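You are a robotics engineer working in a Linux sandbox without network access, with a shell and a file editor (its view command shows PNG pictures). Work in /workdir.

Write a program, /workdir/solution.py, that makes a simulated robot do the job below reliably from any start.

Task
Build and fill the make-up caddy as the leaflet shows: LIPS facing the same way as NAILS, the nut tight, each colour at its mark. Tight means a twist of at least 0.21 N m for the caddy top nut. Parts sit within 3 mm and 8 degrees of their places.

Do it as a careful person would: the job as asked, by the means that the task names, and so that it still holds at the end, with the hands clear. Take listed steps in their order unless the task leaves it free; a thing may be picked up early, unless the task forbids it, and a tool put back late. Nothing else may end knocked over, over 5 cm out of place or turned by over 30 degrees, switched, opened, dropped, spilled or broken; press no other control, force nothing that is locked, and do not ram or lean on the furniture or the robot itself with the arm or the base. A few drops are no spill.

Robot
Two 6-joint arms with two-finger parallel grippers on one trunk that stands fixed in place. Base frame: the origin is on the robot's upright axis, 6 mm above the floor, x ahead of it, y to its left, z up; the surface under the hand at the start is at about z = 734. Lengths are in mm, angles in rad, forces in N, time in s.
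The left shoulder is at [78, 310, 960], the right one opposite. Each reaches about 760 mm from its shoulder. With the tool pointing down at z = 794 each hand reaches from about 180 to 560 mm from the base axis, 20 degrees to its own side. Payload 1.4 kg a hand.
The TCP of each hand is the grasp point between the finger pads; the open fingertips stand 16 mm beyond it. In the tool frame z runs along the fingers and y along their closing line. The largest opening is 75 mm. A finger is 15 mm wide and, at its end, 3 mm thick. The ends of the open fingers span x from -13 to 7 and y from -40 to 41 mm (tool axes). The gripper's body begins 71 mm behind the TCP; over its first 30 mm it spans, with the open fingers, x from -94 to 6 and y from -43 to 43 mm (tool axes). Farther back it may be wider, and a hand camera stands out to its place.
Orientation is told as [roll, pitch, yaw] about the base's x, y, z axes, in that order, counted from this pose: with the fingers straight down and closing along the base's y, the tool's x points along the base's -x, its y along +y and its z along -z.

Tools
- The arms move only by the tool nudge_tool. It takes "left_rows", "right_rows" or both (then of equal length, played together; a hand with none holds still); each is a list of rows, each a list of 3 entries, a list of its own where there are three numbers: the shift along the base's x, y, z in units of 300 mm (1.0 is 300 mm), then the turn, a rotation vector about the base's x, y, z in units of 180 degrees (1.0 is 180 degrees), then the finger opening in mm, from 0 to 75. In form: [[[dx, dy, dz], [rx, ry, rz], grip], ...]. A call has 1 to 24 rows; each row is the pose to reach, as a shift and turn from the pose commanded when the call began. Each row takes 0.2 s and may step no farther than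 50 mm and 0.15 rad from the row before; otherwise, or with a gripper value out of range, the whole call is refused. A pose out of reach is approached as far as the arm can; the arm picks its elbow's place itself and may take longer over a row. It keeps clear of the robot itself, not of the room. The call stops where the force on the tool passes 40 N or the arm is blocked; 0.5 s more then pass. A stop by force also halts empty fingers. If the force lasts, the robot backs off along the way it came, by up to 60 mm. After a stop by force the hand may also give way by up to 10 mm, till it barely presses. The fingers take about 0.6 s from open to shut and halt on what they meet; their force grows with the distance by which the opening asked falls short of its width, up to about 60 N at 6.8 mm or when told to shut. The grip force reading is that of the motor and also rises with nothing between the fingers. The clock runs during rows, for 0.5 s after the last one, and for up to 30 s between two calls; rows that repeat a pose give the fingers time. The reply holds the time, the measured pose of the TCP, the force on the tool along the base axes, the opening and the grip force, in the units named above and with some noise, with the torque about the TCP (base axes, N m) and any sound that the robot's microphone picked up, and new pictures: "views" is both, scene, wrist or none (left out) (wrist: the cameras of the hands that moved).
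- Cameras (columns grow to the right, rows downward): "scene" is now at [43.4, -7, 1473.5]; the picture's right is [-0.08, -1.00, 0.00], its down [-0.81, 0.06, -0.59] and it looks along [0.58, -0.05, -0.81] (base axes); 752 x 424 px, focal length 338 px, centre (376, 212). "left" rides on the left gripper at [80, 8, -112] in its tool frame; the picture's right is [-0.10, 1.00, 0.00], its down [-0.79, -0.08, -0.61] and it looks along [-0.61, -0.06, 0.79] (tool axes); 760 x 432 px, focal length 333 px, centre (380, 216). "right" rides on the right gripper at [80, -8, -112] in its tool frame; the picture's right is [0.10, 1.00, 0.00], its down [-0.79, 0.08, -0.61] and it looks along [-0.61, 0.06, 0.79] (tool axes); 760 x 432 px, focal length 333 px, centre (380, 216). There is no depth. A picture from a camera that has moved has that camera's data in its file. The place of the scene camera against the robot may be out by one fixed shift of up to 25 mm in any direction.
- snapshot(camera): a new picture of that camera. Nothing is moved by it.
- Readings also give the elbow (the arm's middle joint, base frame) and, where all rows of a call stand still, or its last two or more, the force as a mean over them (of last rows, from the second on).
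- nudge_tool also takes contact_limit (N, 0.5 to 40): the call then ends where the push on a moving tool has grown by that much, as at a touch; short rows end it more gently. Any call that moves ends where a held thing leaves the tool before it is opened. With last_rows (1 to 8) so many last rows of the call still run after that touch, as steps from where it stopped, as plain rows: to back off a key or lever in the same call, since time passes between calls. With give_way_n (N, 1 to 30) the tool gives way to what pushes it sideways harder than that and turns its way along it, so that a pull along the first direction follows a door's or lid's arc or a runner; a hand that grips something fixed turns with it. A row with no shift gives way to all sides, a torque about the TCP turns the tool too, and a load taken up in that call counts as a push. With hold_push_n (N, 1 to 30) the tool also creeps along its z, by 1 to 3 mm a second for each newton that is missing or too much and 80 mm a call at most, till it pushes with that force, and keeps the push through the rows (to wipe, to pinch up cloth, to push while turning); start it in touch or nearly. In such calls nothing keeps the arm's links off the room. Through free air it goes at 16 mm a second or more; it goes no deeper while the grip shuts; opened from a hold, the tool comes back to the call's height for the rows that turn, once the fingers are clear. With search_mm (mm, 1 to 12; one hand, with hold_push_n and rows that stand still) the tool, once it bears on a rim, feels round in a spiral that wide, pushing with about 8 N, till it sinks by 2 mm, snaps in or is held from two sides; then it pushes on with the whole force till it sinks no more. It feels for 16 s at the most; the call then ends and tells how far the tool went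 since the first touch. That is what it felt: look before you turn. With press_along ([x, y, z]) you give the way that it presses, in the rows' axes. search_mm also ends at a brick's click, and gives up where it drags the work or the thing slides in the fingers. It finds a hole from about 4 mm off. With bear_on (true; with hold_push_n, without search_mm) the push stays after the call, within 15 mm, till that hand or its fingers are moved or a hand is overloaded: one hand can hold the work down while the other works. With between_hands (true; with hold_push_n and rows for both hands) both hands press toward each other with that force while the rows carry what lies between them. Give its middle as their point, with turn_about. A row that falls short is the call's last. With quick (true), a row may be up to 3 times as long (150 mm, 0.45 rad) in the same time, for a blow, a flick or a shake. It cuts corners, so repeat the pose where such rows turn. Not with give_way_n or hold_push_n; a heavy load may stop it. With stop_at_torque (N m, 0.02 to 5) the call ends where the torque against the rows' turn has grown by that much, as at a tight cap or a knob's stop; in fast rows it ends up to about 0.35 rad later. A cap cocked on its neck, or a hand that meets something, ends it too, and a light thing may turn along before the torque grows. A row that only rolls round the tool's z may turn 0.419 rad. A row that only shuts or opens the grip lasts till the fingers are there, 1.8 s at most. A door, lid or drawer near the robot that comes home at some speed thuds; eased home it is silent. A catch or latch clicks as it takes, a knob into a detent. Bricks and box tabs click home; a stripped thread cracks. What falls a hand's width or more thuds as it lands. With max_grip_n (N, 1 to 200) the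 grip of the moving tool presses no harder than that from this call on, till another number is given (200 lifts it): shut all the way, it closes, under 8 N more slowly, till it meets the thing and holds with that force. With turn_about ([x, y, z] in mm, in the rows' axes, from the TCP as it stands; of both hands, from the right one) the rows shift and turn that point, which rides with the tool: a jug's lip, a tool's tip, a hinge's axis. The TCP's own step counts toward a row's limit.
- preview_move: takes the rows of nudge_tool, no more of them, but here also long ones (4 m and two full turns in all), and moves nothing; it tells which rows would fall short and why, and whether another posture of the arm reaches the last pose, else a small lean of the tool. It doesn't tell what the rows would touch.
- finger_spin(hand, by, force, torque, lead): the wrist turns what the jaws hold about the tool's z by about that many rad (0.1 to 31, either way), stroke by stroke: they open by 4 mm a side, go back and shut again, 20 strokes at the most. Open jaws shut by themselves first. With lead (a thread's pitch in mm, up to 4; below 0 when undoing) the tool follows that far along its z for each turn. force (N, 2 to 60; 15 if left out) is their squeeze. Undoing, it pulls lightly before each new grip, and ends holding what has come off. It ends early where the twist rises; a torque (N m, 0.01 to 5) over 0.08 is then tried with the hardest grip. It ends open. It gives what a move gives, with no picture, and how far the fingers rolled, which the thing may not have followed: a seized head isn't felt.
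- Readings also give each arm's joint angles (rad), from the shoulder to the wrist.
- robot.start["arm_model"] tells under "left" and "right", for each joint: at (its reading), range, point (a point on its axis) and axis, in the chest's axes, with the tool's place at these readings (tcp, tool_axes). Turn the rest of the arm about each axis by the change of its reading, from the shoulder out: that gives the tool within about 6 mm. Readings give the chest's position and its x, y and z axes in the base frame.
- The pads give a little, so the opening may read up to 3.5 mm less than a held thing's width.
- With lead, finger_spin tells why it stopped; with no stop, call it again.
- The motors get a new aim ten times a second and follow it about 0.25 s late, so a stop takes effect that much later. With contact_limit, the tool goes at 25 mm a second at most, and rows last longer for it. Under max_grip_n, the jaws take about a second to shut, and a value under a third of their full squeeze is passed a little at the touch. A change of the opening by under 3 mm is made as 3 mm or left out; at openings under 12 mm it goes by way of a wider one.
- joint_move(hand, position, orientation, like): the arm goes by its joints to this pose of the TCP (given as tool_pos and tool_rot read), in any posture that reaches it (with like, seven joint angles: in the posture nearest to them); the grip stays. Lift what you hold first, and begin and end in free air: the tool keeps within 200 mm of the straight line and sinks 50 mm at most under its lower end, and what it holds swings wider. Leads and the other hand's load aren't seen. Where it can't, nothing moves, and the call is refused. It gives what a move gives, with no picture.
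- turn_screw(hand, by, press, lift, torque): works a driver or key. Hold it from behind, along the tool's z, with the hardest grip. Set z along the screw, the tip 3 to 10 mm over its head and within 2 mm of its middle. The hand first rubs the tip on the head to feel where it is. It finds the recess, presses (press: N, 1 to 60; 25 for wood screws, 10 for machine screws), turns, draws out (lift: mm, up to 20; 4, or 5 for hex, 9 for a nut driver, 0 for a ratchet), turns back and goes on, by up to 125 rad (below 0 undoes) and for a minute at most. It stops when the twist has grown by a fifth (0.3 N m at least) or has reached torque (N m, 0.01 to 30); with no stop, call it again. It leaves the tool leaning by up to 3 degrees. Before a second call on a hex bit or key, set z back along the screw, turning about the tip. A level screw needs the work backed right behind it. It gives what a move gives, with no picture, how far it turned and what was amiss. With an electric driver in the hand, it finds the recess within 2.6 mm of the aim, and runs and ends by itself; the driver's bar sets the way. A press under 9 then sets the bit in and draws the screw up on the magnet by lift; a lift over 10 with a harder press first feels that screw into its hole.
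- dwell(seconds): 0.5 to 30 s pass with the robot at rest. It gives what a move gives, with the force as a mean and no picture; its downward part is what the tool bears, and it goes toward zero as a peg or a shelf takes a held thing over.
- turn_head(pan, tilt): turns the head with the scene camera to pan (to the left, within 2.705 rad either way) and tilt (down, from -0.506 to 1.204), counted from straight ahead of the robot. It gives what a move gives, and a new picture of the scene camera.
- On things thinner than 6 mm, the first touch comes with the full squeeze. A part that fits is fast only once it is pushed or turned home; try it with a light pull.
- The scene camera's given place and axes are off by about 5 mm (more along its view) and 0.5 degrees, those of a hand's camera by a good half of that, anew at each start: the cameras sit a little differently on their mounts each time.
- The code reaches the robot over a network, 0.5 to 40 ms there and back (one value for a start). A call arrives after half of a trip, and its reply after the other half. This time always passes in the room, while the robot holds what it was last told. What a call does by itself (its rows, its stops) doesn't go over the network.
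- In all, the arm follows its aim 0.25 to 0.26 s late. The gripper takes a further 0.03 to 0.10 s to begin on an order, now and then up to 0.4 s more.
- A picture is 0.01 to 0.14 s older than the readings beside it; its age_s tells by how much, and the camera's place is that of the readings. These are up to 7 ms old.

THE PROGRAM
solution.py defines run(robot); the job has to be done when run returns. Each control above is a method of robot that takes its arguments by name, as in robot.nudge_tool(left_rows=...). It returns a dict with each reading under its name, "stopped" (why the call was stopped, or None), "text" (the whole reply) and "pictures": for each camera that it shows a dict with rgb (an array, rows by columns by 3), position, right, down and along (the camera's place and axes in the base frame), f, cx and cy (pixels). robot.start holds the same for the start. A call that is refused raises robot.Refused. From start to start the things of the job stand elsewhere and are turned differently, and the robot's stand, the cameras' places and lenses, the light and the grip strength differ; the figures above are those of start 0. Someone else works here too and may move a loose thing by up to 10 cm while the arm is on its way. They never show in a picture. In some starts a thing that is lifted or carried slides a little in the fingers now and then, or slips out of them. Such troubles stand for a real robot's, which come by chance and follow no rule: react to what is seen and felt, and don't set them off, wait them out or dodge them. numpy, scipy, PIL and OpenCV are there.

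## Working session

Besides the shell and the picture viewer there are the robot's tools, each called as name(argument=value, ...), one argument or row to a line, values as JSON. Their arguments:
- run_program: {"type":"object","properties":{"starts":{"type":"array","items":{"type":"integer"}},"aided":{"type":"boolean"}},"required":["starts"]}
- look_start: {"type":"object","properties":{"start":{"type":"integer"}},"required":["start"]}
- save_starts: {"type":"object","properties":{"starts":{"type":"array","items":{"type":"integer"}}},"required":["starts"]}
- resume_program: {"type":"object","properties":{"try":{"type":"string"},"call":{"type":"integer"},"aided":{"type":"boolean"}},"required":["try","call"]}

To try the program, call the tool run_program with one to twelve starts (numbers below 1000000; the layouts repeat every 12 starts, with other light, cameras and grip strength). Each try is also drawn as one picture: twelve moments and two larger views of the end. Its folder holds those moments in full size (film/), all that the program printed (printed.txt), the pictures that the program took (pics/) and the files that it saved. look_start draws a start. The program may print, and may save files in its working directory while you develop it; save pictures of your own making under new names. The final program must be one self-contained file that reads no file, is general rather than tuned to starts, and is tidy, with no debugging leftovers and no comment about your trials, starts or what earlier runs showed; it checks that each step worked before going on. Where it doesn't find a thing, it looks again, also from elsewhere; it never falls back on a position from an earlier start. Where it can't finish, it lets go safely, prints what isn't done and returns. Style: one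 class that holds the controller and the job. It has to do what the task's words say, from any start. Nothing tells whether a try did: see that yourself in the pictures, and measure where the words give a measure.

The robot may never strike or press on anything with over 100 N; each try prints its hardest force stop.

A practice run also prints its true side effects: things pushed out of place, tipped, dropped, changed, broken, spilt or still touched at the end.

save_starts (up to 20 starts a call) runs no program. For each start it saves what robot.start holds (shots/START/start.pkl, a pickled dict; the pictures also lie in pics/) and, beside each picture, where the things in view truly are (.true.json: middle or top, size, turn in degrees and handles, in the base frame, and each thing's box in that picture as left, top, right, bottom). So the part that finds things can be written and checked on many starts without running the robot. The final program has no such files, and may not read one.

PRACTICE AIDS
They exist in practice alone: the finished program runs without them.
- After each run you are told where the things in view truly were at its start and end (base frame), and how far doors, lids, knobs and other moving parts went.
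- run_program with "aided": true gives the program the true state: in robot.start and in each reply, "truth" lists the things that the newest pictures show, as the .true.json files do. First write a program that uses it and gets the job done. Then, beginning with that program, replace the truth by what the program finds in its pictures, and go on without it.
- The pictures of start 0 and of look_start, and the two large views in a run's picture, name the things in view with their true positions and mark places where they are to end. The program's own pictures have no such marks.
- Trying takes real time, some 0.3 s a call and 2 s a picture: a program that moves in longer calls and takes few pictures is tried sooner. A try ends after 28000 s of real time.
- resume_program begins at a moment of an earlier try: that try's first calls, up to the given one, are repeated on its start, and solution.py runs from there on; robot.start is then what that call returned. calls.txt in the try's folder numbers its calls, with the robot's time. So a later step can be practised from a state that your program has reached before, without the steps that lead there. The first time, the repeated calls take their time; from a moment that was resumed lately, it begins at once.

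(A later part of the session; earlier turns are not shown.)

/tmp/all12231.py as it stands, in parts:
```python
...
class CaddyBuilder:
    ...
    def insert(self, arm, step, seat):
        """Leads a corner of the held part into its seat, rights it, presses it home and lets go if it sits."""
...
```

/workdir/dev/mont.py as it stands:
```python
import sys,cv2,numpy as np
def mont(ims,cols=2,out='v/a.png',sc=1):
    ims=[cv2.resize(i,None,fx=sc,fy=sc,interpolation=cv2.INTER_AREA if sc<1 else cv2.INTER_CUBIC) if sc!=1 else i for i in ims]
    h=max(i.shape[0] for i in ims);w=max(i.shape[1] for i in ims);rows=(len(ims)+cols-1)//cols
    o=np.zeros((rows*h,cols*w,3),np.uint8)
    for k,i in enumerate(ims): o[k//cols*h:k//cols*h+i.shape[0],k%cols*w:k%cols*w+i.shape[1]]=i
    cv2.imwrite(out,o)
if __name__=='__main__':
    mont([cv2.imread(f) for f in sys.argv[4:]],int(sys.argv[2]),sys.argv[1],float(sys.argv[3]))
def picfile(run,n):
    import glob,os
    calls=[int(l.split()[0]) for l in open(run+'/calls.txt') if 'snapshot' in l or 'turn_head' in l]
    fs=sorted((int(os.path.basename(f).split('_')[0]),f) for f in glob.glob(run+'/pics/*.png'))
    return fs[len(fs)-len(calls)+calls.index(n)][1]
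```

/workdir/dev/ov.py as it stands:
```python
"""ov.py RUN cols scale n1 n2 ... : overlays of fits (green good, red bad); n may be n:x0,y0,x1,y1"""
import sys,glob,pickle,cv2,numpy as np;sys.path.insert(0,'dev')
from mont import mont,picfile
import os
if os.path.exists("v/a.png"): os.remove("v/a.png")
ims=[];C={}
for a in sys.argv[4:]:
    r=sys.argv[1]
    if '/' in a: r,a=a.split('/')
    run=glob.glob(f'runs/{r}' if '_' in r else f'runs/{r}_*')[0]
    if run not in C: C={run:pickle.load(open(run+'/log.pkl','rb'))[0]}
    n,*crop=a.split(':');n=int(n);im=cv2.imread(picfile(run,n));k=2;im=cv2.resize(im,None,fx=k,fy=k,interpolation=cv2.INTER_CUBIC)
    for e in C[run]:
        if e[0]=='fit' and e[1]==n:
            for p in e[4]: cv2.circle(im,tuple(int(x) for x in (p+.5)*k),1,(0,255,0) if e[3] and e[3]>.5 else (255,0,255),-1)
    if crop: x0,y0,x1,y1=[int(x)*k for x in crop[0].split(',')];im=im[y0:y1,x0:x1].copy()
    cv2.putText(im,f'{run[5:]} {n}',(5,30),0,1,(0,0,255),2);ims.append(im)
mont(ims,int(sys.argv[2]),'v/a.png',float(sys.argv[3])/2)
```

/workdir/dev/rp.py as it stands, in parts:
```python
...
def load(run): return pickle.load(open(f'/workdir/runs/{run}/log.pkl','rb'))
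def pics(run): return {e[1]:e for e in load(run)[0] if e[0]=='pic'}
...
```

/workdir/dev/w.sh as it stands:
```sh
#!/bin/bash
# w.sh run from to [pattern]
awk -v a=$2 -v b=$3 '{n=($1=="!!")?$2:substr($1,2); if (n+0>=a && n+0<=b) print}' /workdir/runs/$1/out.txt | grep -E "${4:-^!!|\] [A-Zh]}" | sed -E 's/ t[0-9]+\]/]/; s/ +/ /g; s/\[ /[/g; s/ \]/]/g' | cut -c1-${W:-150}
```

```bash
cd /workdir; cat dev/src/p1.py; cat dev/rp.py
```

```text
"""Builds and fills the make-up caddy.

Known outlines are fitted to the pictures. One Kalman filter holds the poses of the things
together with the errors of the arms and cameras, so every look also calibrates the robot.
The base is drawn within reach of both hands; then the parts go in, in the leaflet's order.
Poses are 4 x 4 matrices, twists are [shift, rotation vector]; mm, rad, N.
"""
import math
from functools import lru_cache
from itertools import groupby, islice, product
from types import SimpleNamespace as Record

import cv2
import numpy as np
from scipy.linalg import block_diag
from scipy.optimize import linear_sum_assignment
from scipy.spatial.transform import Rotation

# ---------------------------------------------------------------- poses

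X, Y, Z = 0, 1, 2
UP = np.array([0.0, 0.0, 1.0])
IDENTITY = np.eye(4)
DOWN = np.diag([-1.0, 1.0, -1.0, 1.0])
DEG = math.pi / 180
QUARTER = math.pi / 2
norm = np.linalg.norm


def unit(v):
    return v / np.maximum(norm(v, axis=-1, keepdims=True), 1e-12)


def wrap(angle, period=2 * math.pi):
    return (angle + period / 2) % period - period / 2


def shift(x=0.0, y=0.0, z=0.0):
    pose = np.eye(4)
    pose[:3, 3] = x, y, z
    return pose


def turn(axis, angle):
    pose = np.eye(4)
    i, j = (axis + 1) % 3, (axis + 2) % 3
    pose[i, i] = pose[j, j] = math.cos(angle)
    pose[j, i], pose[i, j] = math.sin(angle), -math.sin(angle)
    return pose


def from_twist(twist):
    """The pose of a twist, or the poses of an array of them."""
    twist = np.array(twist, float)
    pose = np.tile(IDENTITY, twist.shape[:-1] + (1, 1))
    pose[..., :3, :3] = Rotation.from_rotvec(twist[..., 3:]).as_matrix()
    pose[..., :3, 3] = twist[..., :3]
    return pose


def to_twist(pose):
    return np.r_[pose[:3, 3], Rotation.from_matrix(pose[:3, :3]).as_rotvec()]


def turn_about(point, rotation):
    return from_twist(np.r_[point, rotation]) @ shift(*-np.asarray(point))


def inverse(pose):
    result = np.eye(4)
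    result[:3, :3] = pose[:3, :3].T
    result[:3, 3] = -pose[:3, 3] @ pose[:3, :3]
    return result


def apply(pose, points):
    return points @ pose[:3, :3].T + pose[:3, 3]


def adjoint(pose):
    """Carries a small twist from a pose's own axes into its parent's."""
    result = np.zeros((6, 6))
    result[:3, :3] = result[3:, 3:] = pose[:3, :3]
    result[:3, 3:] = np.cross(pose[:3, 3], pose[:3, :3].T).T
    return result


def yaw_of(pose):
    return math.atan2(pose[1, 0], pose[0, 0])


def tilt_of(pose):
    return math.acos(min(1.0, max(-1.0, pose[2, 2])))


def spread(sigma, axes=IDENTITY):
    """The covariance of a twist with these deviations in the frame axes."""
    root = adjoint(axes) * sigma
    return root @ root.T


# ---------------------------------------------------------------- the arms
# side is 1 for the left arm and -1 for the right one; poses count from the arm's first joint.

SIDES = {"left": 1, "right": -1}
JOINT_RANGE = np.array([[-2.58, -1.53, 0.42, -1.535, 0.2, -2.059], [3.01, 2.05, 3.0, 1.535, 2.94, 2.059]])
JOINT_STIFFNESS = np.array([80.0, 80.0, 80.0, 12.0, 10.0, 10.0])  # N m / rad
JOINT_FRICTION = np.array([5.0, 11.0, 8.0, 10.0, 10.0, 9.0]) / 1000  # lag behind the command
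TREMBLE = JOINT_FRICTION * [1, 1, -1, 1, 1, 1]
JOINT_PLAY = np.array([3.0, 0.5, 0.2, 0.5, 1.2, 0.8]) / 1000
JOINT_WOBBLE = np.array([3.0, 2.0, 3.0, 3.0, 4.0, 4.0]) / 1000
JOINT_FLEX = np.array([0.0, 0.7, 0.0, 7.0, 15.0, 5.0]) / 1000  # rad / N m, not in the readings
JOINT_ERROR = np.array([20.0, 10.0, 14.0, 55.0, 30.0, 35.0]) / 1000
LINK_MASS = np.array([0.0, 1.5, 1.0, 0.47, 0.4, 0.7])
RAISED = np.array([-0.35, 1.45, 1.0, QUARTER, 0.0])  # the joints after the first, with the hand held high
FOLDED = np.array([-0.3, 1.75])  # the shoulder and the elbow of an arm that waits
PAST_FINGERS = np.array([0.0, -0.28, 0.96])  # the middle of a hand camera's free view
UPPER_ARM, FOREARM, FOREARM_BEND = 264.0, math.hypot(60, 245), math.atan2(60, 245)


def shoulder_pose(side):
    return shift(60, 300 * side, 960)


def arm_chain(side, q):
    """The tool's pose, and a point on and the direction of each joint's axis."""
    links = (((0, 0, 0), Z, -side), ((20, 0, 0), Y, 1), ((0, 0, UPPER_ARM), Y, 1),
             ((-60, 0, 245), Y, 1), ((0, 0, 74), X, -side), ((0, 0, 0), Y, 1))
    pose, points, axes = IDENTITY, [], []
    for (offset, axis, sense), angle in zip(links, q):
        pose = pose @ shift(*offset) @ turn(axis, sense * angle)
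        points.append(pose[:3, 3])
        axes.append(sense * pose[:3, axis])
    return pose @ shift(44, -166.3 * side) @ turn(X, side * QUARTER), np.array(points), np.array(axes)


def arm_jacobian(side, q):
    _, points, axes = arm_chain(side, q)
    return np.c_[np.cross(points, axes), axes].T


def arm_joints(side, pose):
    """The joint angles for a tool pose, or None if it is too far."""
    wrist = pose[:3, 3] - 44 * pose[:3, X] - 166.3 * pose[:3, Z]
    heading = math.atan2(wrist[Y], wrist[X])
    local = turn(Z, -heading) @ pose
    swing = math.acos(min(1.0, max(-1.0, -side * local[Y, Z])))
    pitch = math.atan2(local[X, Z], local[Z, Z]) % (2 * math.pi)
    out = math.hypot(wrist[X], wrist[Y]) - 20 - 74 * math.sin(pitch)
    up = wrist[Z] - 74 * math.cos(pitch)
    cosine = (out ** 2 + up ** 2 - UPPER_ARM ** 2 - FOREARM ** 2) / (2 * UPPER_ARM * FOREARM)
    if abs(cosine) > 1:
        return None
    bend = math.acos(cosine)
    shoulder = math.atan2(out, up) - math.atan2(FOREARM * math.sin(bend), UPPER_ARM + FOREARM * cosine)
    elbow = bend + FOREARM_BEND
    x = (turn(X, side * swing) @ turn(Y, -pitch) @ local)[:3, X]
    return np.array([-side * heading, shoulder, elbow, pitch - shoulder - elbow, swing,
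                     math.atan2(-x[Z], x[X])])


def arm_sag(side, q):
    """How far the arm's weight bends each joint beyond its reading."""
    tool, points, axes = arm_chain(side, q)
    centres = np.vstack([(points[:-1] + points[1:]) / 2, apply(tool, np.array([-34, 0, -96]))])
    outer = np.triu(np.ones((6, 6))) * LINK_MASS
    lever = outer @ centres - outer.sum(1)[:, None] * points
    return JOINT_FLEX * 9.81e-3 * (lever[:, X] * axes[:, Y] - lever[:, Y] * axes[:, X])


def read_joints(reply, name):
    """The joint readings, sharpened by the finer readings of the tool's and the elbow's place."""
    side = SIDES[name]
    q = np.array(reply[name + "_joint angles"], float)[[0, 1, 3, 4, 5, 6]]
    tool, points, axes = arm_chain(side, q)
    origin = shoulder_pose(side)[:3, 3]
    rotation = Rotation.from_euler("xyz", reply[name + "_tool_rot"]).as_matrix() @ DOWN[:3, :3]
    slope = np.vstack([np.eye(6) / 0.001, np.cross(axes, tool[:3, 3] - points).T / 0.1, axes.T / 0.001,
                       np.cross(axes, points[2] - points).T * (np.arange(6) < 2) / 0.1])
    miss = np.r_[np.zeros(6), (reply[name + "_tool_pos"] - origin - tool[:3, 3]) / 0.1,
                 Rotation.from_matrix(rotation @ tool[:3, :3].T).as_rotvec() / 0.001,
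                 (reply[name + "_elbow"] - origin - points[2]) / 0.1]
    return q + np.linalg.lstsq(slope, miss, rcond=None)[0]


def pointing(point, yaw, tilt=0.0):
    """A tool pose at point, its fingers tilted from straight down toward the heading yaw."""
    return shift(*point) @ turn(Z, yaw) @ turn(Y, -tilt) @ DOWN


def camera_pose(picture):
    pose = shift(*picture["position"])
    u, _, v = np.linalg.svd(np.array([picture["right"], picture["down"], picture["along"]]).T)
    pose[:3, :3] = u @ v
    return pose


def finger_section(z):
    """A finger's back edge (its front edge is at x = 7) and its thickness at this z of the tool."""
    return (np.interp(z, [-60, -36, 0, 16], [-94, -51, -18.5, -4]),
            np.interp(z, [-56, -12, 16], [27, 7.6, 3]))


@lru_cache(maxsize=None)
def hand_balls(side, gap):
    """The hand as balls [x, y, z, radius] in the tool's frame."""
    balls = []
    for z in (16, 11, 6, 0, -7, -15, -24, -34, -45):
        back, thickness = finger_section(z)
        for x, y, sign in product(np.linspace(back, 7, 2 + int((7 - back) / 10)), (0, thickness), (1, -1)):
            balls.append((x, sign * (gap / 2 + y), z, 0))
    half = max(48, gap / 2 + 27) - 10
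    balls += [(x, y, z, 10) for x, y, z in product(np.linspace(-84, -3, 5), np.linspace(-half, half, 6),
                                                   (-62, -80, -98))]
    balls += [(-44, 0, z, 45) for z in (-125, -165)]
    balls += [(89, 8 * side, -123, 22), (60, 8 * side, -135, 16), (30, 8 * side, -130, 16)]
    return np.array(balls)

"""offline replay helpers: from rp import *; d,view=restore('009_start0',21); view=advance(d,23)"""
import sys,glob,json,io,os;sys.path.insert(0,'/workdir/dev')
os.environ['OMP_NUM_THREADS']='1';os.environ['OPENBLAS_NUM_THREADS']='1'
os.system('cd /workdir; cat dev/src/p[0-9].py dev/src/wrap.py > /tmp/all%d.py'%os.getpid())
exec(compile(open('/tmp/all%d.py'%os.getpid()).read().replace("OUT = open('out.txt', 'w', buffering=1)","OUT = sys.stdout"),'/tmp/all%d.py'%os.getpid(),'exec'))
from mont import mont,picfile
SH=dict(base=base_shape(),tray=tray_shape(),divider=divider_shape(),tier=tier_shape(),nut=nut_shape(),lipstick=lipstick_shape(),varnish=varnish_shape())
@lru_cache(2)
def load(run): return pickle.load(open(f'/workdir/runs/{run}/log.pkl','rb'))
def pics(run): return {e[1]:e for e in load(run)[0] if e[0]=='pic'}
def mk(run,st,n,quiet):
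    d=Dev.__new__(Dev);d.__dict__.update(copy.deepcopy(st));d.events=[];d.robot=Record(n=n,t=0,truth=None);d.runname=run
    for t in d.things: t.shape=SH[t.kind];t.__dict__.setdefault("ends",math.inf);t.__dict__.setdefault("misses",[]);t.__dict__.setdefault("duds",[]);t.__dict__.setdefault("strayed",t.kind in LOW_GRIPS and (t.ends<1e9 or tilt_of(t.pose)>.1))
    if d.fences: d.fences=[fences(d.pose(t),a.side) for a,t in zip(d.arms,d.trays)]
    d.state=lambda:None
    if quiet: d.say=lambda *a:None
    return d
def getview(d,e):
    pic=dict(e[3],rgb=cv2.imread(picfile('/workdir/runs/'+d.runname,e[1]))[:,:,::-1]);d.robot.n=e[1];d.robot.pic=pic;d.robot.snapshot=lambda camera:{'pictures':{camera:pic}}
    return d.picture({'left':d.arms[0],'right':d.arms[1]}.get(e[2]))
def restore(run,n=None,quiet=False):
    if n is None: return mk(run,load(run)[0][-1][2],0,quiet)
    e=pics(run)[n];d=mk(run,e[4],n,quiet);return d,getview(d,e)
def advance(d,n):
    e=pics(d.runname)[n]
    for k,name,a,r in load(d.runname)[1]:
        if d.robot.n<k<n: d.read(r,d.arms["right_rows" in a])
    for a,b in zip(d.arms,e[4]['arms']): a.command=b.command;a.opening=b.opening
    return getview(d,e)
def truth(start):
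    T={}
    for f in glob.glob(f'/workdir/shots/{start%12}/pics/*.true.json')+glob.glob(f'/workdir/runs/00[389]_start{start%12}/pics/*.true.json'):
        for t in json.load(open(f))['things']: T[t['name'],round(t['centre'][0]/8) if 'divider' in t['name'] else 0]=t
    return list(T.values())
def draw(d,view,things=None,k=2,crop=None,poses=()):
    im=cv2.resize(np.ascontiguousarray(d.robot.pic['rgb'][:,:,::-1]),None,fx=k,fy=k,interpolation=cv2.INTER_CUBIC)
    for t,P in [(t,d.relative(view.camera,t)) for t in (d.things if things is None else things) if t.found]+list(poses):
        for p in outline(view,t.shape,P,d.blockers(view,t)).pixels: cv2.circle(im,tuple(int(x) for x in (p+.5)*k),1,(0,255,0),-1)
    if crop: im=im[crop[1]*k:crop[3]*k,crop[0]*k:crop[2]*k]
    return im
```

```bash
cd /workdir; python3 - <<'E'
import re,glob,numpy as np
np.set_printoptions(precision=0,suppress=True,linewidth=200)
for f in sorted(glob.glob('runs/02[468]_start*/out.txt')):
    R=[];oor=[]
    for l in open(f):
        if ' shake ' in l:
            v=re.findall(r'\[([^\]]*)\]',l); R.append([int(v[0].split()[0])]+[float(x) for x in v[-1].split()])
        if 'out of reach' in l: oor.append(int(l.split()[1]))
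    if not R: continue
    R=np.array(R); big=R[np.abs(R[:,1:]).max(1)>25,0]
    print(f[5:16],len(R),np.median(R[:,1:],0),np.percentile(np.abs(R[:,1:]),90,axis=0),'big',len(big),big[:8],'oor',oor[:6])
E
grep -h 'out of reach' runs/028_start86/out.txt | head -4; grep -l joint_move dev/*.py
```

```text
024_start72 100 [ 2. -3. -6.  2.  1.  2.] [11. 11. 27. 21. 18.  5.] big 16 [506. 523. 524. 527. 539. 540. 542. 543.] oor []
024_start73 99 [ 1. -3. -5. -2.  0.  1.] [ 3. 12. 12. 21.  7.  5.] big 5 [425. 431. 443. 461. 488.] oor []
024_start74 89 [ 1. -7.  1. -5. -0.  1.] [ 6. 32. 47. 37. 10.  7.] big 23 [486. 487. 490. 519. 520. 523. 534. 535.] oor []
024_start75 93 [ 0. -5.  1. -4. -0. -0.] [ 6. 12. 19. 22.  9.  5.] big 2 [528. 579.] oor []
024_start76 93 [ 2. -4. -5.  0.  0.  0.] [ 9. 23. 19. 17. 15.  4.] big 9 [427. 542. 543. 546. 574. 606. 673. 703.] oor []
024_start77 95 [ 0. -6. -4.  1.  0.  1.] [ 7. 13. 15. 12. 14.  3.] big 2 [669. 670.] oor []
024_start78 94 [-0. -5. -4.  0.  1. -2.] [ 8. 26. 18. 18. 17.  6.] big 16 [253. 254. 540. 569. 599. 600. 614. 615.] oor []
024_start79 107 [ 0. -6.  0. -2. -1.  1.] [10. 23. 11. 10. 15.  5.] big 11 [657. 658. 661. 691. 692. 695. 724. 725.] oor []
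024_start80 116 [-0. -4. -7.  4.  1. -1.] [ 9. 18. 30. 32. 17. 12.] big 40 [497. 535. 556. 567. 568. 570. 571. 598.] oor [527]
024_start81 68 [ 0. -6. -5.  3.  2. -0.] [ 3. 12. 10.  8.  7.  3.] big 0 [] oor []
024_start82 87 [ 1. -6.  2. -4.  0.  2.] [ 8. 13. 16. 18.  9. 13.] big 2 [542. 544.] oor []
024_start83 115 [ 0. -5. -0. -1. -0.  1.] [ 6. 11. 13. 15.  8. 13.] big 0 [] oor []
026_start85 57 [-0. -2. -2. -2.  0.  1.] [2. 5. 5. 5. 2. 3.] big 0 [] oor []
028_start84 87 [-0. -4. -2. -2. -0. -0.] [ 2. 10.  9. 10.  4.  4.] big 0 [] oor []
028_start86 72 [  0.  38. -13.  35. -30.   9.] [21. 45. 74. 78. 95. 31.] big 67 [ 80.  81.  95.  96.  98.  99. 101. 102.] oor [70, 73, 320, 322, 323, 324]
028_start87 62 [-0. -3. -1. -2. -0. -0.] [2. 7. 6. 6. 3. 3.] big 0 [] oor []
028_start88 21 [-0. -4. -2. -0. -2. -1.] [2. 6. 6. 7. 5. 3.] big 0 [] oor []
028_start89 69 [-1. -5.  1. -2. -0. -0.] [ 2. 10.  7.  9.  5.  3.] big 0 [] oor []
028_start90 85 [-0. -4. -3. -1. -1. -0.] [3. 7. 9. 7. 4. 4.] big 0 [] oor []
028_start91 83 [ 0. -4. -1. -2. -1.  1.] [3. 9. 7. 7. 4. 4.] big 0 [] oor []
028_start92 98 [ 0. -3. -2. -0. -1.  0.] [12. 18. 39. 28. 27.  6.] big 20 [230. 332. 404. 405. 416. 430. 431. 433.] oor []
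028_start93 75 [-0. -4. -0. -4. -1. -0.] [ 2. 10.  8. 13.  4.  3.] big 2 [273. 306.] oor []
028_start94 70 [-0. -5. -2. -0. -1. -0.] [ 2. 10. 10.  8.  5.  4.] big 0 [] oor []
028_start95 76 [-0. -4. -4. -1. -1.  0.] [2. 7. 8. 7. 4. 4.] big 2 [403. 404.] oor []
!! 70 nudge_tool {'left hand out of reach, approached as far as the arm can': "row 2 (row 2: the arm would meet the robot's body; short by 4.0 mm and 0.0 rad)"}
!! 73 nudge_tool {'left hand out of reach, approached as far as the arm can': "row 1 (row 1: the arm would meet the robot's body; short by 9.0 mm and 0.052 rad)"}
!! 320 nudge_tool {'left hand out of reach, approached as far as the arm can': "row 1 (row 1: the arm would meet the robot's body; short by 39.0 mm and 0.052 rad)"}
!! 322 nudge_tool {'left hand out of reach, approached as far as the arm can': "row 1 (row 1: the arm would meet the robot's body; short by 17.0 mm and 0.035 rad)"}
```

```bash
cd /workdir; python3 - <<'E'
import pickle,sys
sys.path.insert(0,'/workdir/dev')
from rp import *
ev,log=load('028_start86')
for n,name,k,r in log:
    if n in (68,69,70,71,72,73,74,320,322): print(n,name,len(k.get('left_rows',[])),r.get('t'),r.get('left_tool_pos'),r.get('left_tool_rot'),k.get('left_rows') and np.array(k['left_rows'][-1][0])*300)
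    if n in (70,): print(r['text'])
ev,log=load('028_start92')
for n,name,k,r in log:
    if n in (372,): print(r['text'][:900], len(k['left_rows']))
E
W=200 dev/w.sh 028_start92 340 420 '^!!|\] [A-Z]'; cat dev/exlib.py | head -30
```

```text
68 nudge_tool 5 110.5 [369.3, 13.5, 785.7] [-0.034, -0.869, 0.431] [-21.2   0.8  -0.3]
69 nudge_tool 5 112.0 [347.9, 13.3, 785.6] [-0.032, -0.868, 0.429] [-19.3   0.5   0.8]
70 nudge_tool 5 112.9 [343.8, 12.8, 785.4] [-0.03, -0.868, 0.432] [-17.7  -0.2   1.6]
t: 112.9
left_tool_pos: [343.8, 12.8, 785.4]
left_tool_rot: [-0.03, -0.868, 0.432]
left_contact_force: [5.3, 0.8, 1.5]
left_ft_torque: [-0.32, -0.06, 0.02]
left_finger_gap: 11.9
left_grip_force: 58.1
left_joint angles: [1.035, 0.646, 0.0, 1.911, 0.417, 2.426, 1.375]
left_elbow: [151.0, 145.9, 1170.9]
left hand out of reach, approached as far as the arm can: row 2 (row 2: the arm would meet the robot's body; short by 4.0 mm and 0.0 rad)
right_tool_pos: [319.3, -369.3, 1083.8]
right_tool_rot: [-0.513, -0.525, 1.515]
right_contact_force: [2.4, -0.5, 2.1]
right_ft_torque: [-0.04, 0.0, -0.07]
right_finger_gap: 75.1
right_grip_force: 0.1
right_joint angles: [-0.513, -0.297, 0.0, 1.745, 1.375, 0.916, -1.78]
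right_elbow: [10.3, -272.0, 1212.0]
left joints allow a turn about the tool's z of: [0.0, -0.698]
chest position: [0.1, 0.0, 959.9]
chest axes: [[1.0, 0.0, -0.0001], [0.0, 1.0, 0.0], [0.0001, 0.0, 1.0]]
head pan, tilt: [0.0, 1.0]
71 nudge_tool 1 113.7 [343.8, 12.8, 785.4] [-0.03, -0.868, 0.432] [0. 0. 0.]
72 nudge_tool 3 115.2 [325.8, 16.7, 778.7] [0.064, -0.824, 0.321] [0. 0. 0.]
73 nudge_tool 19 116.0 [325.8, 16.7, 778.7] [0.064, -0.824, 0.321] [-17.9   5.1 107.7]
74 nudge_tool 22 121.0 [310.1, 48.7, 928.9] [0.03, 0.01, -0.787] [ -9.1  29.6 147.2]
320 nudge_tool 3 683.2 [312.2, -220.2, 867.4] [-0.059, -0.886, 0.033] [ -6.5  16.4 -75.5]
322 nudge_tool 16 684.4 [312.2, -220.2, 867.4] [-0.059, -0.886, 0.033] [  2.6  14.7 -97.3]
t: 761.0
left_tool_pos: [633.1, 207.2, 804.5]
left_tool_rot: [-0.004, -0.679, -0.021]
left_contact_force: [-4.6, 1.8, -0.8]
left_ft_torque: [0.0, -0.04, -0.03]
left_finger_gap: 36.0
left_grip_force: 50.2
left_joint angles: [0.178, 0.934, 0.0, 1.274, 0.26, 1.665, 0.122]
left_elbow: [289.0, 259.0, 1116.9]
right_tool_pos: [326.5, -324.1, 1082.7]
right_tool_rot: [-0.506, -0.527, 1.681]
right_contact_force: [0.5, 0.4, -0.9]
right_ft_torque: [-0.03, -0.05, 0.01]
right_finger_gap: 25.8
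right_grip_force: 0.1
right_joint angles: [-0.342, -0.297, 0.0, 1.751, 1.375, 0.918, -1.777]
right_elbow: [5.9, -280.9, 1212.0]
left joints allow a turn about the tool's z of: [2.094, -1.92]
chest position: [-0.0, -0.2, 960.0]
chest axes: [[1.0, 0.0, 0.0], [0.0, 1.0, 0.0], [0.0, 0.0, 1.0]]
head pan, tilt: [-0.002, 0.998]
stops so far: 1, the hardest at 40 N
stopped in row 5 (left hand): the force on the tool pass 17
[341] WATCH [-1.7 -0.6 118.] [0.8 0.5 -1.3] inhand [2.1 0.3 2. 0. 0.3 1.1] 15.6
[344] WATCH [-2. -1.1 56.2] [6.7 -6.4 -0.4] inhand [2.2 0.2 1.8 0. 0.3 1.3] 15.6
[348] WATCH [3.1 4.2 19.8] [7.4 -7.3 -0.] inhand [2.2 0.2 1.9 -0.1 -0. 1.3] 15.6
[350] WORK True [1.3 0.3 0.4] [-0.1 -0.1 -0.] F [0.3, 0.0, 2.0]
[351] WORK True [0.5 0.3 0.3] [-0. 0. -0.2] F [-0.4, 0.5, 2.7]
[352] WATCH [-0.3 -0.2 0.5] [-0. -0.1 -0.6] inhand [2.2 0.2 2. -0.1 -0. 1.7] 15.6
[355] INSERTED teal varnish True
[356] SITS teal varnish True 0.75 [-0.4 -0.1 0.2] [0.3 -0.1 -0.9]
[356] TAKE tier left [687.6 196.7 765.] yaw -179.4 tilt 17.0 tilt 60 [6.1 -0. 24.5]
[369] TOOK True 36.0 [0.2 1.3 0.7 0.4 1.7 0.1]
[371] WATCH [41.9 -423.8 -70.4] [11.3 -17.2 68.9] inhand [0.7 1.1 2.7 -1. -0.4 -0.1] 36.0
[371] HOVER tier [0 0]
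!! 372 nudge_tool {'stopped': 'stopped in row 5 (left hand): the force on the tool passed its limit at 40 N (the readings are from after the stop); the commanded pose is now the measured one'}
[374] WATCH [65. -382. -59.3] [11.9 -12.5 70.4] inhand [0.2 1.2 2.1 -1.1 -2.1 -0.4] 36.0
[374] HOVER tier [0 0]
[377] UPSET tier right
[377] WATCH [8.9 -1.9 45.7] [2.8 4.7 -0.1] inhand [4.1 1.1 2.1 0.1 -8.6 -0.3] 36.0
[382] WATCH [-0.5 3.4 31.7] [0.6 -0.3 -0.7] inhand [0. -0.1 4.6 0.5 -9.2 0.] 36.0
[386] WATCH [-2.2 -0.1 37.] [-0. 0.3 -0.3] inhand [-0. -0.2 4.7 0.6 -9.2 0.] 36.0
[390] WATCH [-1.1 -1.2 35.6] [-0.1 -0.1 0.2] inhand [-0. -0.2 4.7 0.5 -9.2 0.] 36.0
[392] WORK True [1.9 -0.8 1.1] [0.1 -0.2 0.1] F [0.7, -0.3, 1.3]
[393] WORK True [0.8 -0.7 1.] [-0.2 0.3 -0.2] F [-1.2, 0.7, 0.1]
[394] WATCH [-1.1 0.2 0.5] [0. 0.3 -0.8] inhand [-0.1 -0.2 4.5 0.5 -8.9 -0.] 36.0
[397] INSERTED tier True
[399] SITS tier True 0.97 [0. -0.4 1.] [0.1 0.3 -0.2]
[399] RESTAGE nut 380
[399] TAKE nut left [512.8 166.7 766.5] yaw -126.0 tilt 89.8 tilt 62 [-7. 0. 23.7]
[406] TOOK False 43.9 [0.6 1.2 0.7 1.4 2. -1.3]
[406] RESTAGED True
[411] TAKE nut left [507.7 149.7 751.5] yaw 13.3 tilt 0.8 tilt 0 [-0.5 1.9 22.]
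import pickle,time
class X:
    def __init__(s,robot):
        s.r=robot;s.last=robot.start;s.cmd={h:pose(s.last,h) for h in('left','right')};s.grip={'left':75,'right':75};s.log=[('start',None,s.last,dict(s.cmd))]
    def call(s,name,tag=None,**k):
        r=getattr(s.r,name)(**k);s.log.append((name,tag,r,dict(s.cmd)))
        if 'left_tool_pos' in r or 'right_tool_pos' in r: s.last={**s.last,**r}
        return r
    def go(s,h,M,grip=None,step=40,rstep=.13,hold=0,tag=None,**k):
        if grip is not None: s.grip[h]=grip
        while True:
            A=s.cmd[h];d=M[:3,3]-A[:3,3];w=lg(M[:3,:3]@A[:3,:3].T)
            n=max(1,int(np.ceil(max(np.linalg.norm(d)/step,np.linalg.norm(w)/rstep))));m=min(n,24-hold)
            rows=[[list(d*i/n/300),list(w*i/n/np.pi),s.grip[h]] for i in list(range(1,m+1))+[m]*hold]
            s.cmd[h]=T(rv(w*m/n)@A[:3,:3],A[:3,3]+d*m/n)
            r=s.call('nudge_tool',tag,**{h+'_rows':rows},**k)
            if r['stopped']: print('STOP',r['text']);return r
            if m==n: return r
    def snap(s,c,tag=None): return s.call('snapshot',tag,camera=c)
    def save(s): pickle.dump(s.log,open('log.pkl','wb'))
    def goq(s,h,M,grip=None,tag=None,**k):
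        if grip is not None: s.grip[h]=grip
        q0=ik(h,s.cmd[h]);q1=ik(h,M);n=1
        while True:
            P=[fk(h,q0+(q1-q0)*i/n) for i in range(n+1)]
            if all(np.linalg.norm(a[:3,3]-b[:3,3])<42 and np.linalg.norm(lg(a[:3,:3]@b[:3,:3].T))<.14 for a,b in zip(P,P[1:])): break
            n+=1
        P=P[1:]
        while P:
            A=s.cmd[h];rows=[[list((B[:3,3]-A[:3,3])/300),list(lg(B[:3,:3]@A[:3,:3].T)/np.pi),s.grip[h]] for B in P[:20]]
```

```bash
cd /workdir; W=200 dev/w.sh 028_start92 356 440 'glide|shake|^!!|TOOK'; python3 - <<'E'
import pickle,sys
sys.path.insert(0,'/workdir/dev')
from rp import *
ev,log=load('028_start92')
for n,name,k,r in log:
    if 366<=n<=375 and name=='nudge_tool': print(n,name,len(k.get('left_rows',[])),r.get('t'),r.get('left_tool_pos'),r.get('left_tool_rot'),r['left_contact_force'],r['left_joint angles'])
    if n in (370,372):
        for row in k['left_rows'][:10]: print('   ',np.array(row[0])*300,np.array(row[1])*180)
E
python3 dev/ov.py 028_start92 2 1 368 371 373 374
```

```text
[361] glide [0. 0.1 1.3] [-0. -0.1 -0.2]
[363] glide [1.5 2.5 3.8] [-0.2 -0.2 0.]
[364] shake [3.6 1.5 1.2] [-0. -0.9 0.2] [1.3 -3. 3.5 14.4 -1.9 0.8]
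[365] shake [0.6 -0.2 5.1] [-0.1 -0.3 -0.3] [0.9 9.5 -4.4 11.3 2.2 3.2]
[366] shake [1.4 -1.4 4.1] [0.2 -0.5 0.1] [-1.5 9. 2.9 9. -6. 1.1]
[367] shake [3.7 -1.4 1.3] [-0.5 -0.8 -0.1] [-0.1 0.5 14.3 17.8 1.4 -0.8]
[369] TOOK True 36.0 [0.2 1.3 0.7 0.4 1.7 0.1]
[370] glide [-12.6 2.1 -24.4] [0.6 3.6 0.2]
!! 372 nudge_tool {'stopped': 'stopped in row 5 (left hand): the force on the tool passed its limit at 40 N (the readings are from after the stop); the commanded pose is now the measured one'}
[378] glide [0.4 9.6 -7.] [0.4 1.4 0.5]
[379] shake [-0. 8.7 -8.] [0.3 1.4 0.2] [23.5 -3. -8.1 15.2 24.5 6.3]
[380] shake [-0.7 5.2 -5.6] [0.8 1. 0.3] [24.1 -6.4 -7.9 2.5 21.1 6.5]
[383] shake [-0.7 2.6 -1.7] [0.3 0.3 0.2] [22.4 -2.4 -11.1 1.1 18.7 5.]
[384] shake [1.9 -0.8 1.4] [-0.2 -0.1 -0.] [22.3 -5.2 -2.9 1.8 21.2 6.6]
[387] shake [0.3 1.7 -0.1] [-0. -0. 0.2] [23.2 -0.6 -9.7 2.9 19.7 6.4]
[388] shake [1.9 0.1 0.5] [0.1 -0. 0.2] [23. -4.4 -2.4 -0.3 17.7 6.1]
[397] glide [6.4 2. 2.7] [-1.4 -0.4 0.1]
[403] glide [9. 2.5 8.3] [-1.5 -0.2 0.5]
[404] shake [6.1 2.4 1.6] [-1.4 0.7 0.2] [14.4 -18.6 57.3 -26.9 23.9 19.2]
[405] shake [1.1 3. -1.] [-0.1 0.6 0.2] [15.2 -21.9 56.2 -30.8 21.5 19.2]
[406] TOOK False 43.9 [0.6 1.2 0.7 1.4 2. -1.3]
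[415] glide [2.4 1.6 7.2] [-0.4 -1.2 0.5]
[416] shake [1.5 0.1 -0.5] [-0.2 -0.6 0.4] [12.1 -9.2 30.4 -5.2 17.8 10.2]
[418] glide [1.4 0.9 3.1] [-0.1 -0.5 0.2]
[419] shake [-0.4 2.5 -2.7] [0.2 -0. 0.4] [13.2 -8.3 18.2 2.1 14. 7.8]
[420] shake [2. 0.5 2.7] [-0.2 -0.5 0.] [12.5 -1.9 20.8 2. 14.9 10.7]
[421] shake [1.2 0.3 2.9] [-0.3 -0.3 0.3] [12.5 1.8 21.8 0.3 17.3 6.2]
[423] TOOK True 26.9 [0.4 1.2 0.8 1.2 1.5 -0.8]
[424] glide [-1.5 -0.1 -6.8] [0.4 0.6 -0.]
[429] glide [0.8 7.4 -1.7] [3.2 -0.5 -0.]
[430] shake [-0.3 5.4 -5.] [3.2 -0.6 -0.3] [1. -17.2 35.2 -26.8 -28.8 0.8]
[431] shake [1.7 2.9 -2.2] [1.2 -0. 0.4] [3.5 -22. 40.3 -31.6 -30.2 -2.9]
[433] shake [1. -0.4 1.5] [0.2 -0.1 -0.] [1.8 -21.8 49.2 -36.5 -28. -1.1]
[434] shake [1.1 0.9 -0.4] [0.1 -0. 0.1] [2.8 -22.2 46.7 -34.1 -28.2 -0.9]
366 nudge_tool 17 751.8 [692.7, 196.0, 787.3] [0.012, -0.708, -0.03] [-5.4, 1.4, -0.3] [0.183, 1.257, 0.0, 0.724, 0.459, 1.682, 0.117]
367 nudge_tool 17 755.8 [694.9, 195.4, 784.7] [-0.002, -0.714, -0.026] [0.2, 0.1, 1.4] [0.182, 1.267, 0.0, 0.717, 0.449, 1.67, 0.119]
369 nudge_tool 3 757.3 [695.1, 195.4, 785.1] [-0.002, -0.716, -0.028] [0.7, 0.4, 0.0] [0.182, 1.265, 0.0, 0.719, 0.447, 1.67, 0.117]
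370 nudge_tool 8 759.5 [682.4, 197.7, 791.8] [0.009, -0.655, -0.033] [1.5, -0.4, -1.4] [0.182, 1.251, 0.0, 0.693, 0.55, 1.67, 0.119]
    [ 3.2 -1.1 15.3] [-0.3 -0.8 -0.2]
    [ 3.1 -1.1 21.3] [-0.3 -0.8 -0.2]
    [ 3.1 -1.1 27.3] [-0.3 -0.8 -0.2]
    [ 3.  -1.1 33.3] [-0.3 -0.8 -0.2]
    [ 2.9 -1.  39.3] [-0.3 -0.8 -0.2]
    [ 2.9 -1.  39.3] [-0.3 -0.8 -0.2]
    [ 2.9 -1.  39.3] [-0.3 -0.8 -0.2]
    [ 1.6 -0.6 30.8] [-0.1 -0.3 -0.2]
372 nudge_tool 17 761.0 [633.1, 207.2, 804.5] [-0.004, -0.679, -0.021] [-4.6, 1.8, -0.8] [0.178, 0.934, 0.0, 1.274, 0.26, 1.665, 0.122]
    [-16.3   2.4   1.4] [0. 0. 0.]
    [-38.8   5.9   1.8] [0.  0.1 0. ]
    [-67.   10.6   1.2] [0.  0.1 0. ]
    [-100.8   16.4   -0.5] [0.  0.1 0. ]
    [-100.8   16.4   -0.5] [0.  0.1 0. ]
    [-117.7  -12.7   14.5] [-1.  -0.7 -6.2]
    [-137.2  -40.    28.6] [ -2.1  -1.6 -12.4]
    [-159.1  -65.4   41.8] [ -3.1  -2.5 -18.6]
    [-183.2  -88.6   53.9] [ -4.1  -3.6 -24.9]
    [-209.2 -109.6   65. ] [ -5.2  -4.7 -31.1]
375 nudge_tool 15 765.9 [303.4, 19.9, 907.0] [-0.096, -0.941, -1.145] [1.8, -0.9, -0.7] [0.688, -0.049, 0.0, 2.424, -0.093, 1.114, -0.295]
```

View /workdir/v/a.png

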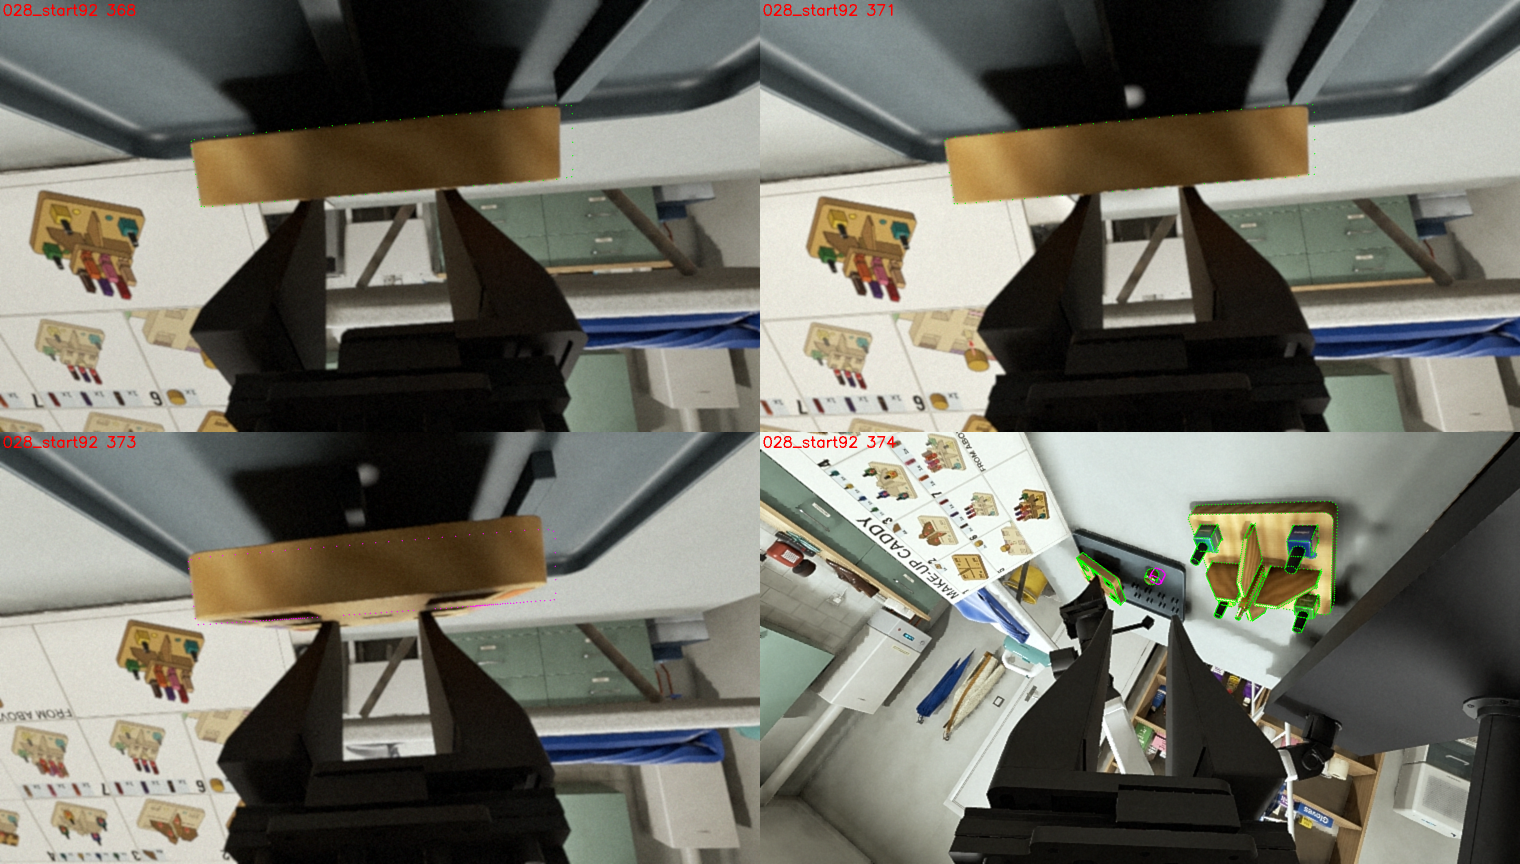

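```bash
cd /workdir; for f in runs/02[0468]_start*/out.txt; do echo -n "${f:5:11} "; grep -E 'TAKE tier|TOOK|glide' $f | awk '/TAKE tier/{a=1;t=$0} a==2{sub(/.*yaw/,"yaw",t); print t, $0; a=0} a==1&&/TOOK True/{a=2}' | sed -E 's/ +/ /g' | head -1; done; python3 dev/ov.py 028_start92 2 1 407 409 411 414
```

```text
020_start36 yaw 9.1 tilt 0.1 tilt 55 [-5.8 0. 24.5] [368 t773] glide [ -6.8 0.2 -19.6] [ 0.3 2.7 -0.1]
020_start37 yaw 110.9 tilt 12.9 tilt 50 [-55.3 34.3 24.4] [749 t1579] glide [ -8.2 2.3 -20.7] [ 1.1 2.3 -0.1]
020_start38 yaw -98.7 tilt 0.2 tilt 15 [ -0. -32.3 26. ] [503 t1065] glide [-4.6 -1.6 -8.6] [-0.1 1.4 -0.2]
020_start39 yaw -42.2 tilt 0.2 tilt 50 [-0. 23.7 24.4] [428 t910] glide [ -6.6 -0.6 -18.2] [ 0.1 2.2 -0.1]
020_start40 yaw 27.7 tilt 0.1 tilt 30 [-4.5 0. 25.1] [397 t886] glide [ -7.5 -2.8 -15.2] [-0.2 2.1 -0.2]
020_start41 yaw 56.9 tilt 0.1 tilt 40 [-4.9 0. 24.6] [411 t892] glide [ -7.2 0.2 -13.3] [-0.2 2.1 0.1]
020_start42 yaw -120.0 tilt 0.1 tilt 40 [55.3 24.1 24.6] [439 t947] glide [ -7.9 -1.7 -17.1] [-0.1 2.3 -0.1]
020_start43 yaw -145.5 tilt 0.2 tilt 10 [ 2.7 -0. 26. ] [326 t694] glide [ -5.2 -0.3 -12.3] [-0.2 1.5 0.1]
020_start44 yaw -179.5 tilt 17.0 tilt 60 [ 6.1 -0. 24.5] [333 t726] glide [-15.5 2. -26.8] [ 0.7 4.2 -0. ]
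020_start45 yaw 13.5 tilt 17.7 tilt 40 [ 0. 33.9 24.6] [452 t964] glide [-3.4 1.4 -7.2] [0.5 1.2 0.1]
020_start46 020_start47 024_start72 yaw 8.5 tilt 0.2 tilt 55 [-5.8 0. 24.5] [361 t727] glide [ -7.4 -0.7 -19.8] [ 0.5 2.6 -0.1]
024_start73 yaw 110.3 tilt 13.0 tilt 50 [-55.3 34.3 24.4] [401 t806] glide [ -7. 4.7 -15.6] [ 0.7 1.8 -0. ]
024_start74 yaw -99.0 tilt 0.3 tilt 15 [ -0. -32.3 26. ] [340 t670] glide [ -4.5 1.3 -10.9] [-0.2 1.5 0.2]
024_start75 yaw -42.4 tilt 0.3 tilt 40 [ -0. -33.9 24.6] [357 t712] glide [ -8.3 -0.7 -18.8] [-0.4 2.6 -0.3]
024_start76 yaw 27.9 tilt 0.1 tilt 55 [-45.8 0. 24.5] [417 t828] glide [ -8.6 -0.7 -13.7] [ 0.1 2.4 -0.1]
024_start77 yaw 57.0 tilt 0.1 tilt 40 [-4.9 0. 24.6] [418 t837] glide [ -9. 1.1 -17.3] [-0.2 2.6 0.2]
024_start78 yaw -120.3 tilt 0.2 tilt 40 [55.3 24.1 24.6] [415 t821] glide [ -9. 0.4 -18.6] [-0.1 2.7 0.1]
024_start79 yaw -145.5 tilt 0.2 tilt 20 [ 3.8 -0. 25.8] [498 t959] glide [ -5.5 -2.2 -10.4] [ 0. 1.7 -0.2]
024_start80 yaw -177.9 tilt 11.9 tilt 60 [ 6.1 -0. 24.5] [561 t1158] glide [-10.9 0.9 -22.3] [ 0.6 3.1 -0.1]
024_start81 yaw 13.6 tilt 17.7 tilt 25 [-4.2 0. 25.5] [378 t737] glide [ -6.9 1.6 -16.8] [0.4 2. 0. ]
024_start82 yaw -178.5 tilt 15.2 tilt 60 [ 6.1 -0. 24.5] [383 t750] glide [ -9. 2.2 -17.3] [0.6 2.8 0. ]
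024_start83 yaw 145.8 tilt 0.1 tilt 20 [ 0. 32.8 25.8] [449 t921] glide [ -5.6 -1.2 -13.4] [-0.3 1.7 -0. ]
026_start85 028_start84 yaw 8.8 tilt 0.2 tilt 55 [-5.8 0. 24.5] [408 t822] glide [ -7.4 0.3 -17.2] [ 0.2 2.2 -0.2]
028_start86 028_start87 yaw -41.7 tilt 0.6 tilt 55 [-0. 23.2 24.5] [382 t753] glide [ -8. -0.3 -18.8] [ 0.1 2.5 -0.1]
028_start88 028_start89 yaw 56.8 tilt 0.0 tilt 35 [-4.8 0. 24.9] [379 t742] glide [ -7.6 -0.1 -17.2] [-0.3 2.2 0.1]
028_start90 yaw -120.2 tilt 0.2 tilt 40 [55.3 24.1 24.6] [402 t803] glide [ -8.8 -1. -20.1] [-0.1 2.5 -0.1]
028_start91 yaw -145.4 tilt 0.1 tilt 25 [ 4.2 -0. 25.5] [395 t764] glide [ -7.1 2. -14.5] [-0.3 2.2 0.3]
028_start92 yaw -179.4 tilt 17.0 tilt 60 [ 6.1 -0. 24.5] [370 t760] glide [-12.6 2.1 -24.4] [0.6 3.6 0.2]
028_start93 yaw 13.5 tilt 17.8 tilt 40 [ 0. 33.9 24.6] [372 t735] glide [ -4.2 -1.1 -13. ] [ 0.3 1.2 -0.3]
028_start94 yaw -178.5 tilt 15.3 tilt 60 [ 6.1 -0. 24.5] [443 t856] glide [ -6.8 0.5 -14. ] [ 0.4 1.9 -0. ]
028_start95 yaw 145.9 tilt 0.2 tilt 45 [ 0. 33.8 24.1] [389 t768] glide [ -7.8 -0.4 -15.6] [-0. 2.6 0.1]
028_start97 Traceback (most recent call last):
  File "/workdir/dev/ov.py", line 12, in <module>
    n,*crop=a.split(':');n=int(n);im=cv2.imread(picfile(run,n));k=2;im=cv2.resize(im,None,fx=k,fy=k,interpolation=cv2.INTER_CUBIC)
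                                                ~~~~~~~^^^^^^^
  File "/workdir/dev/mont.py", line 14, in picfile
    return fs[len(fs)-len(calls)+calls.index(n)][1]
                                 ~~~~~~~~~~~^^^
ValueError: 407 is not in list
```

```bash
cd /workdir; python3 - <<'E'
import sys
sys.path.insert(0,'/workdir/dev')
from rp import *
print([n for n in pics('028_start92') if 399<n<425])
E
python3 dev/ov.py 028_start92 2 1 402 409 411 414
```

```text
[402, 406, 409, 411, 414, 417, 422]
```

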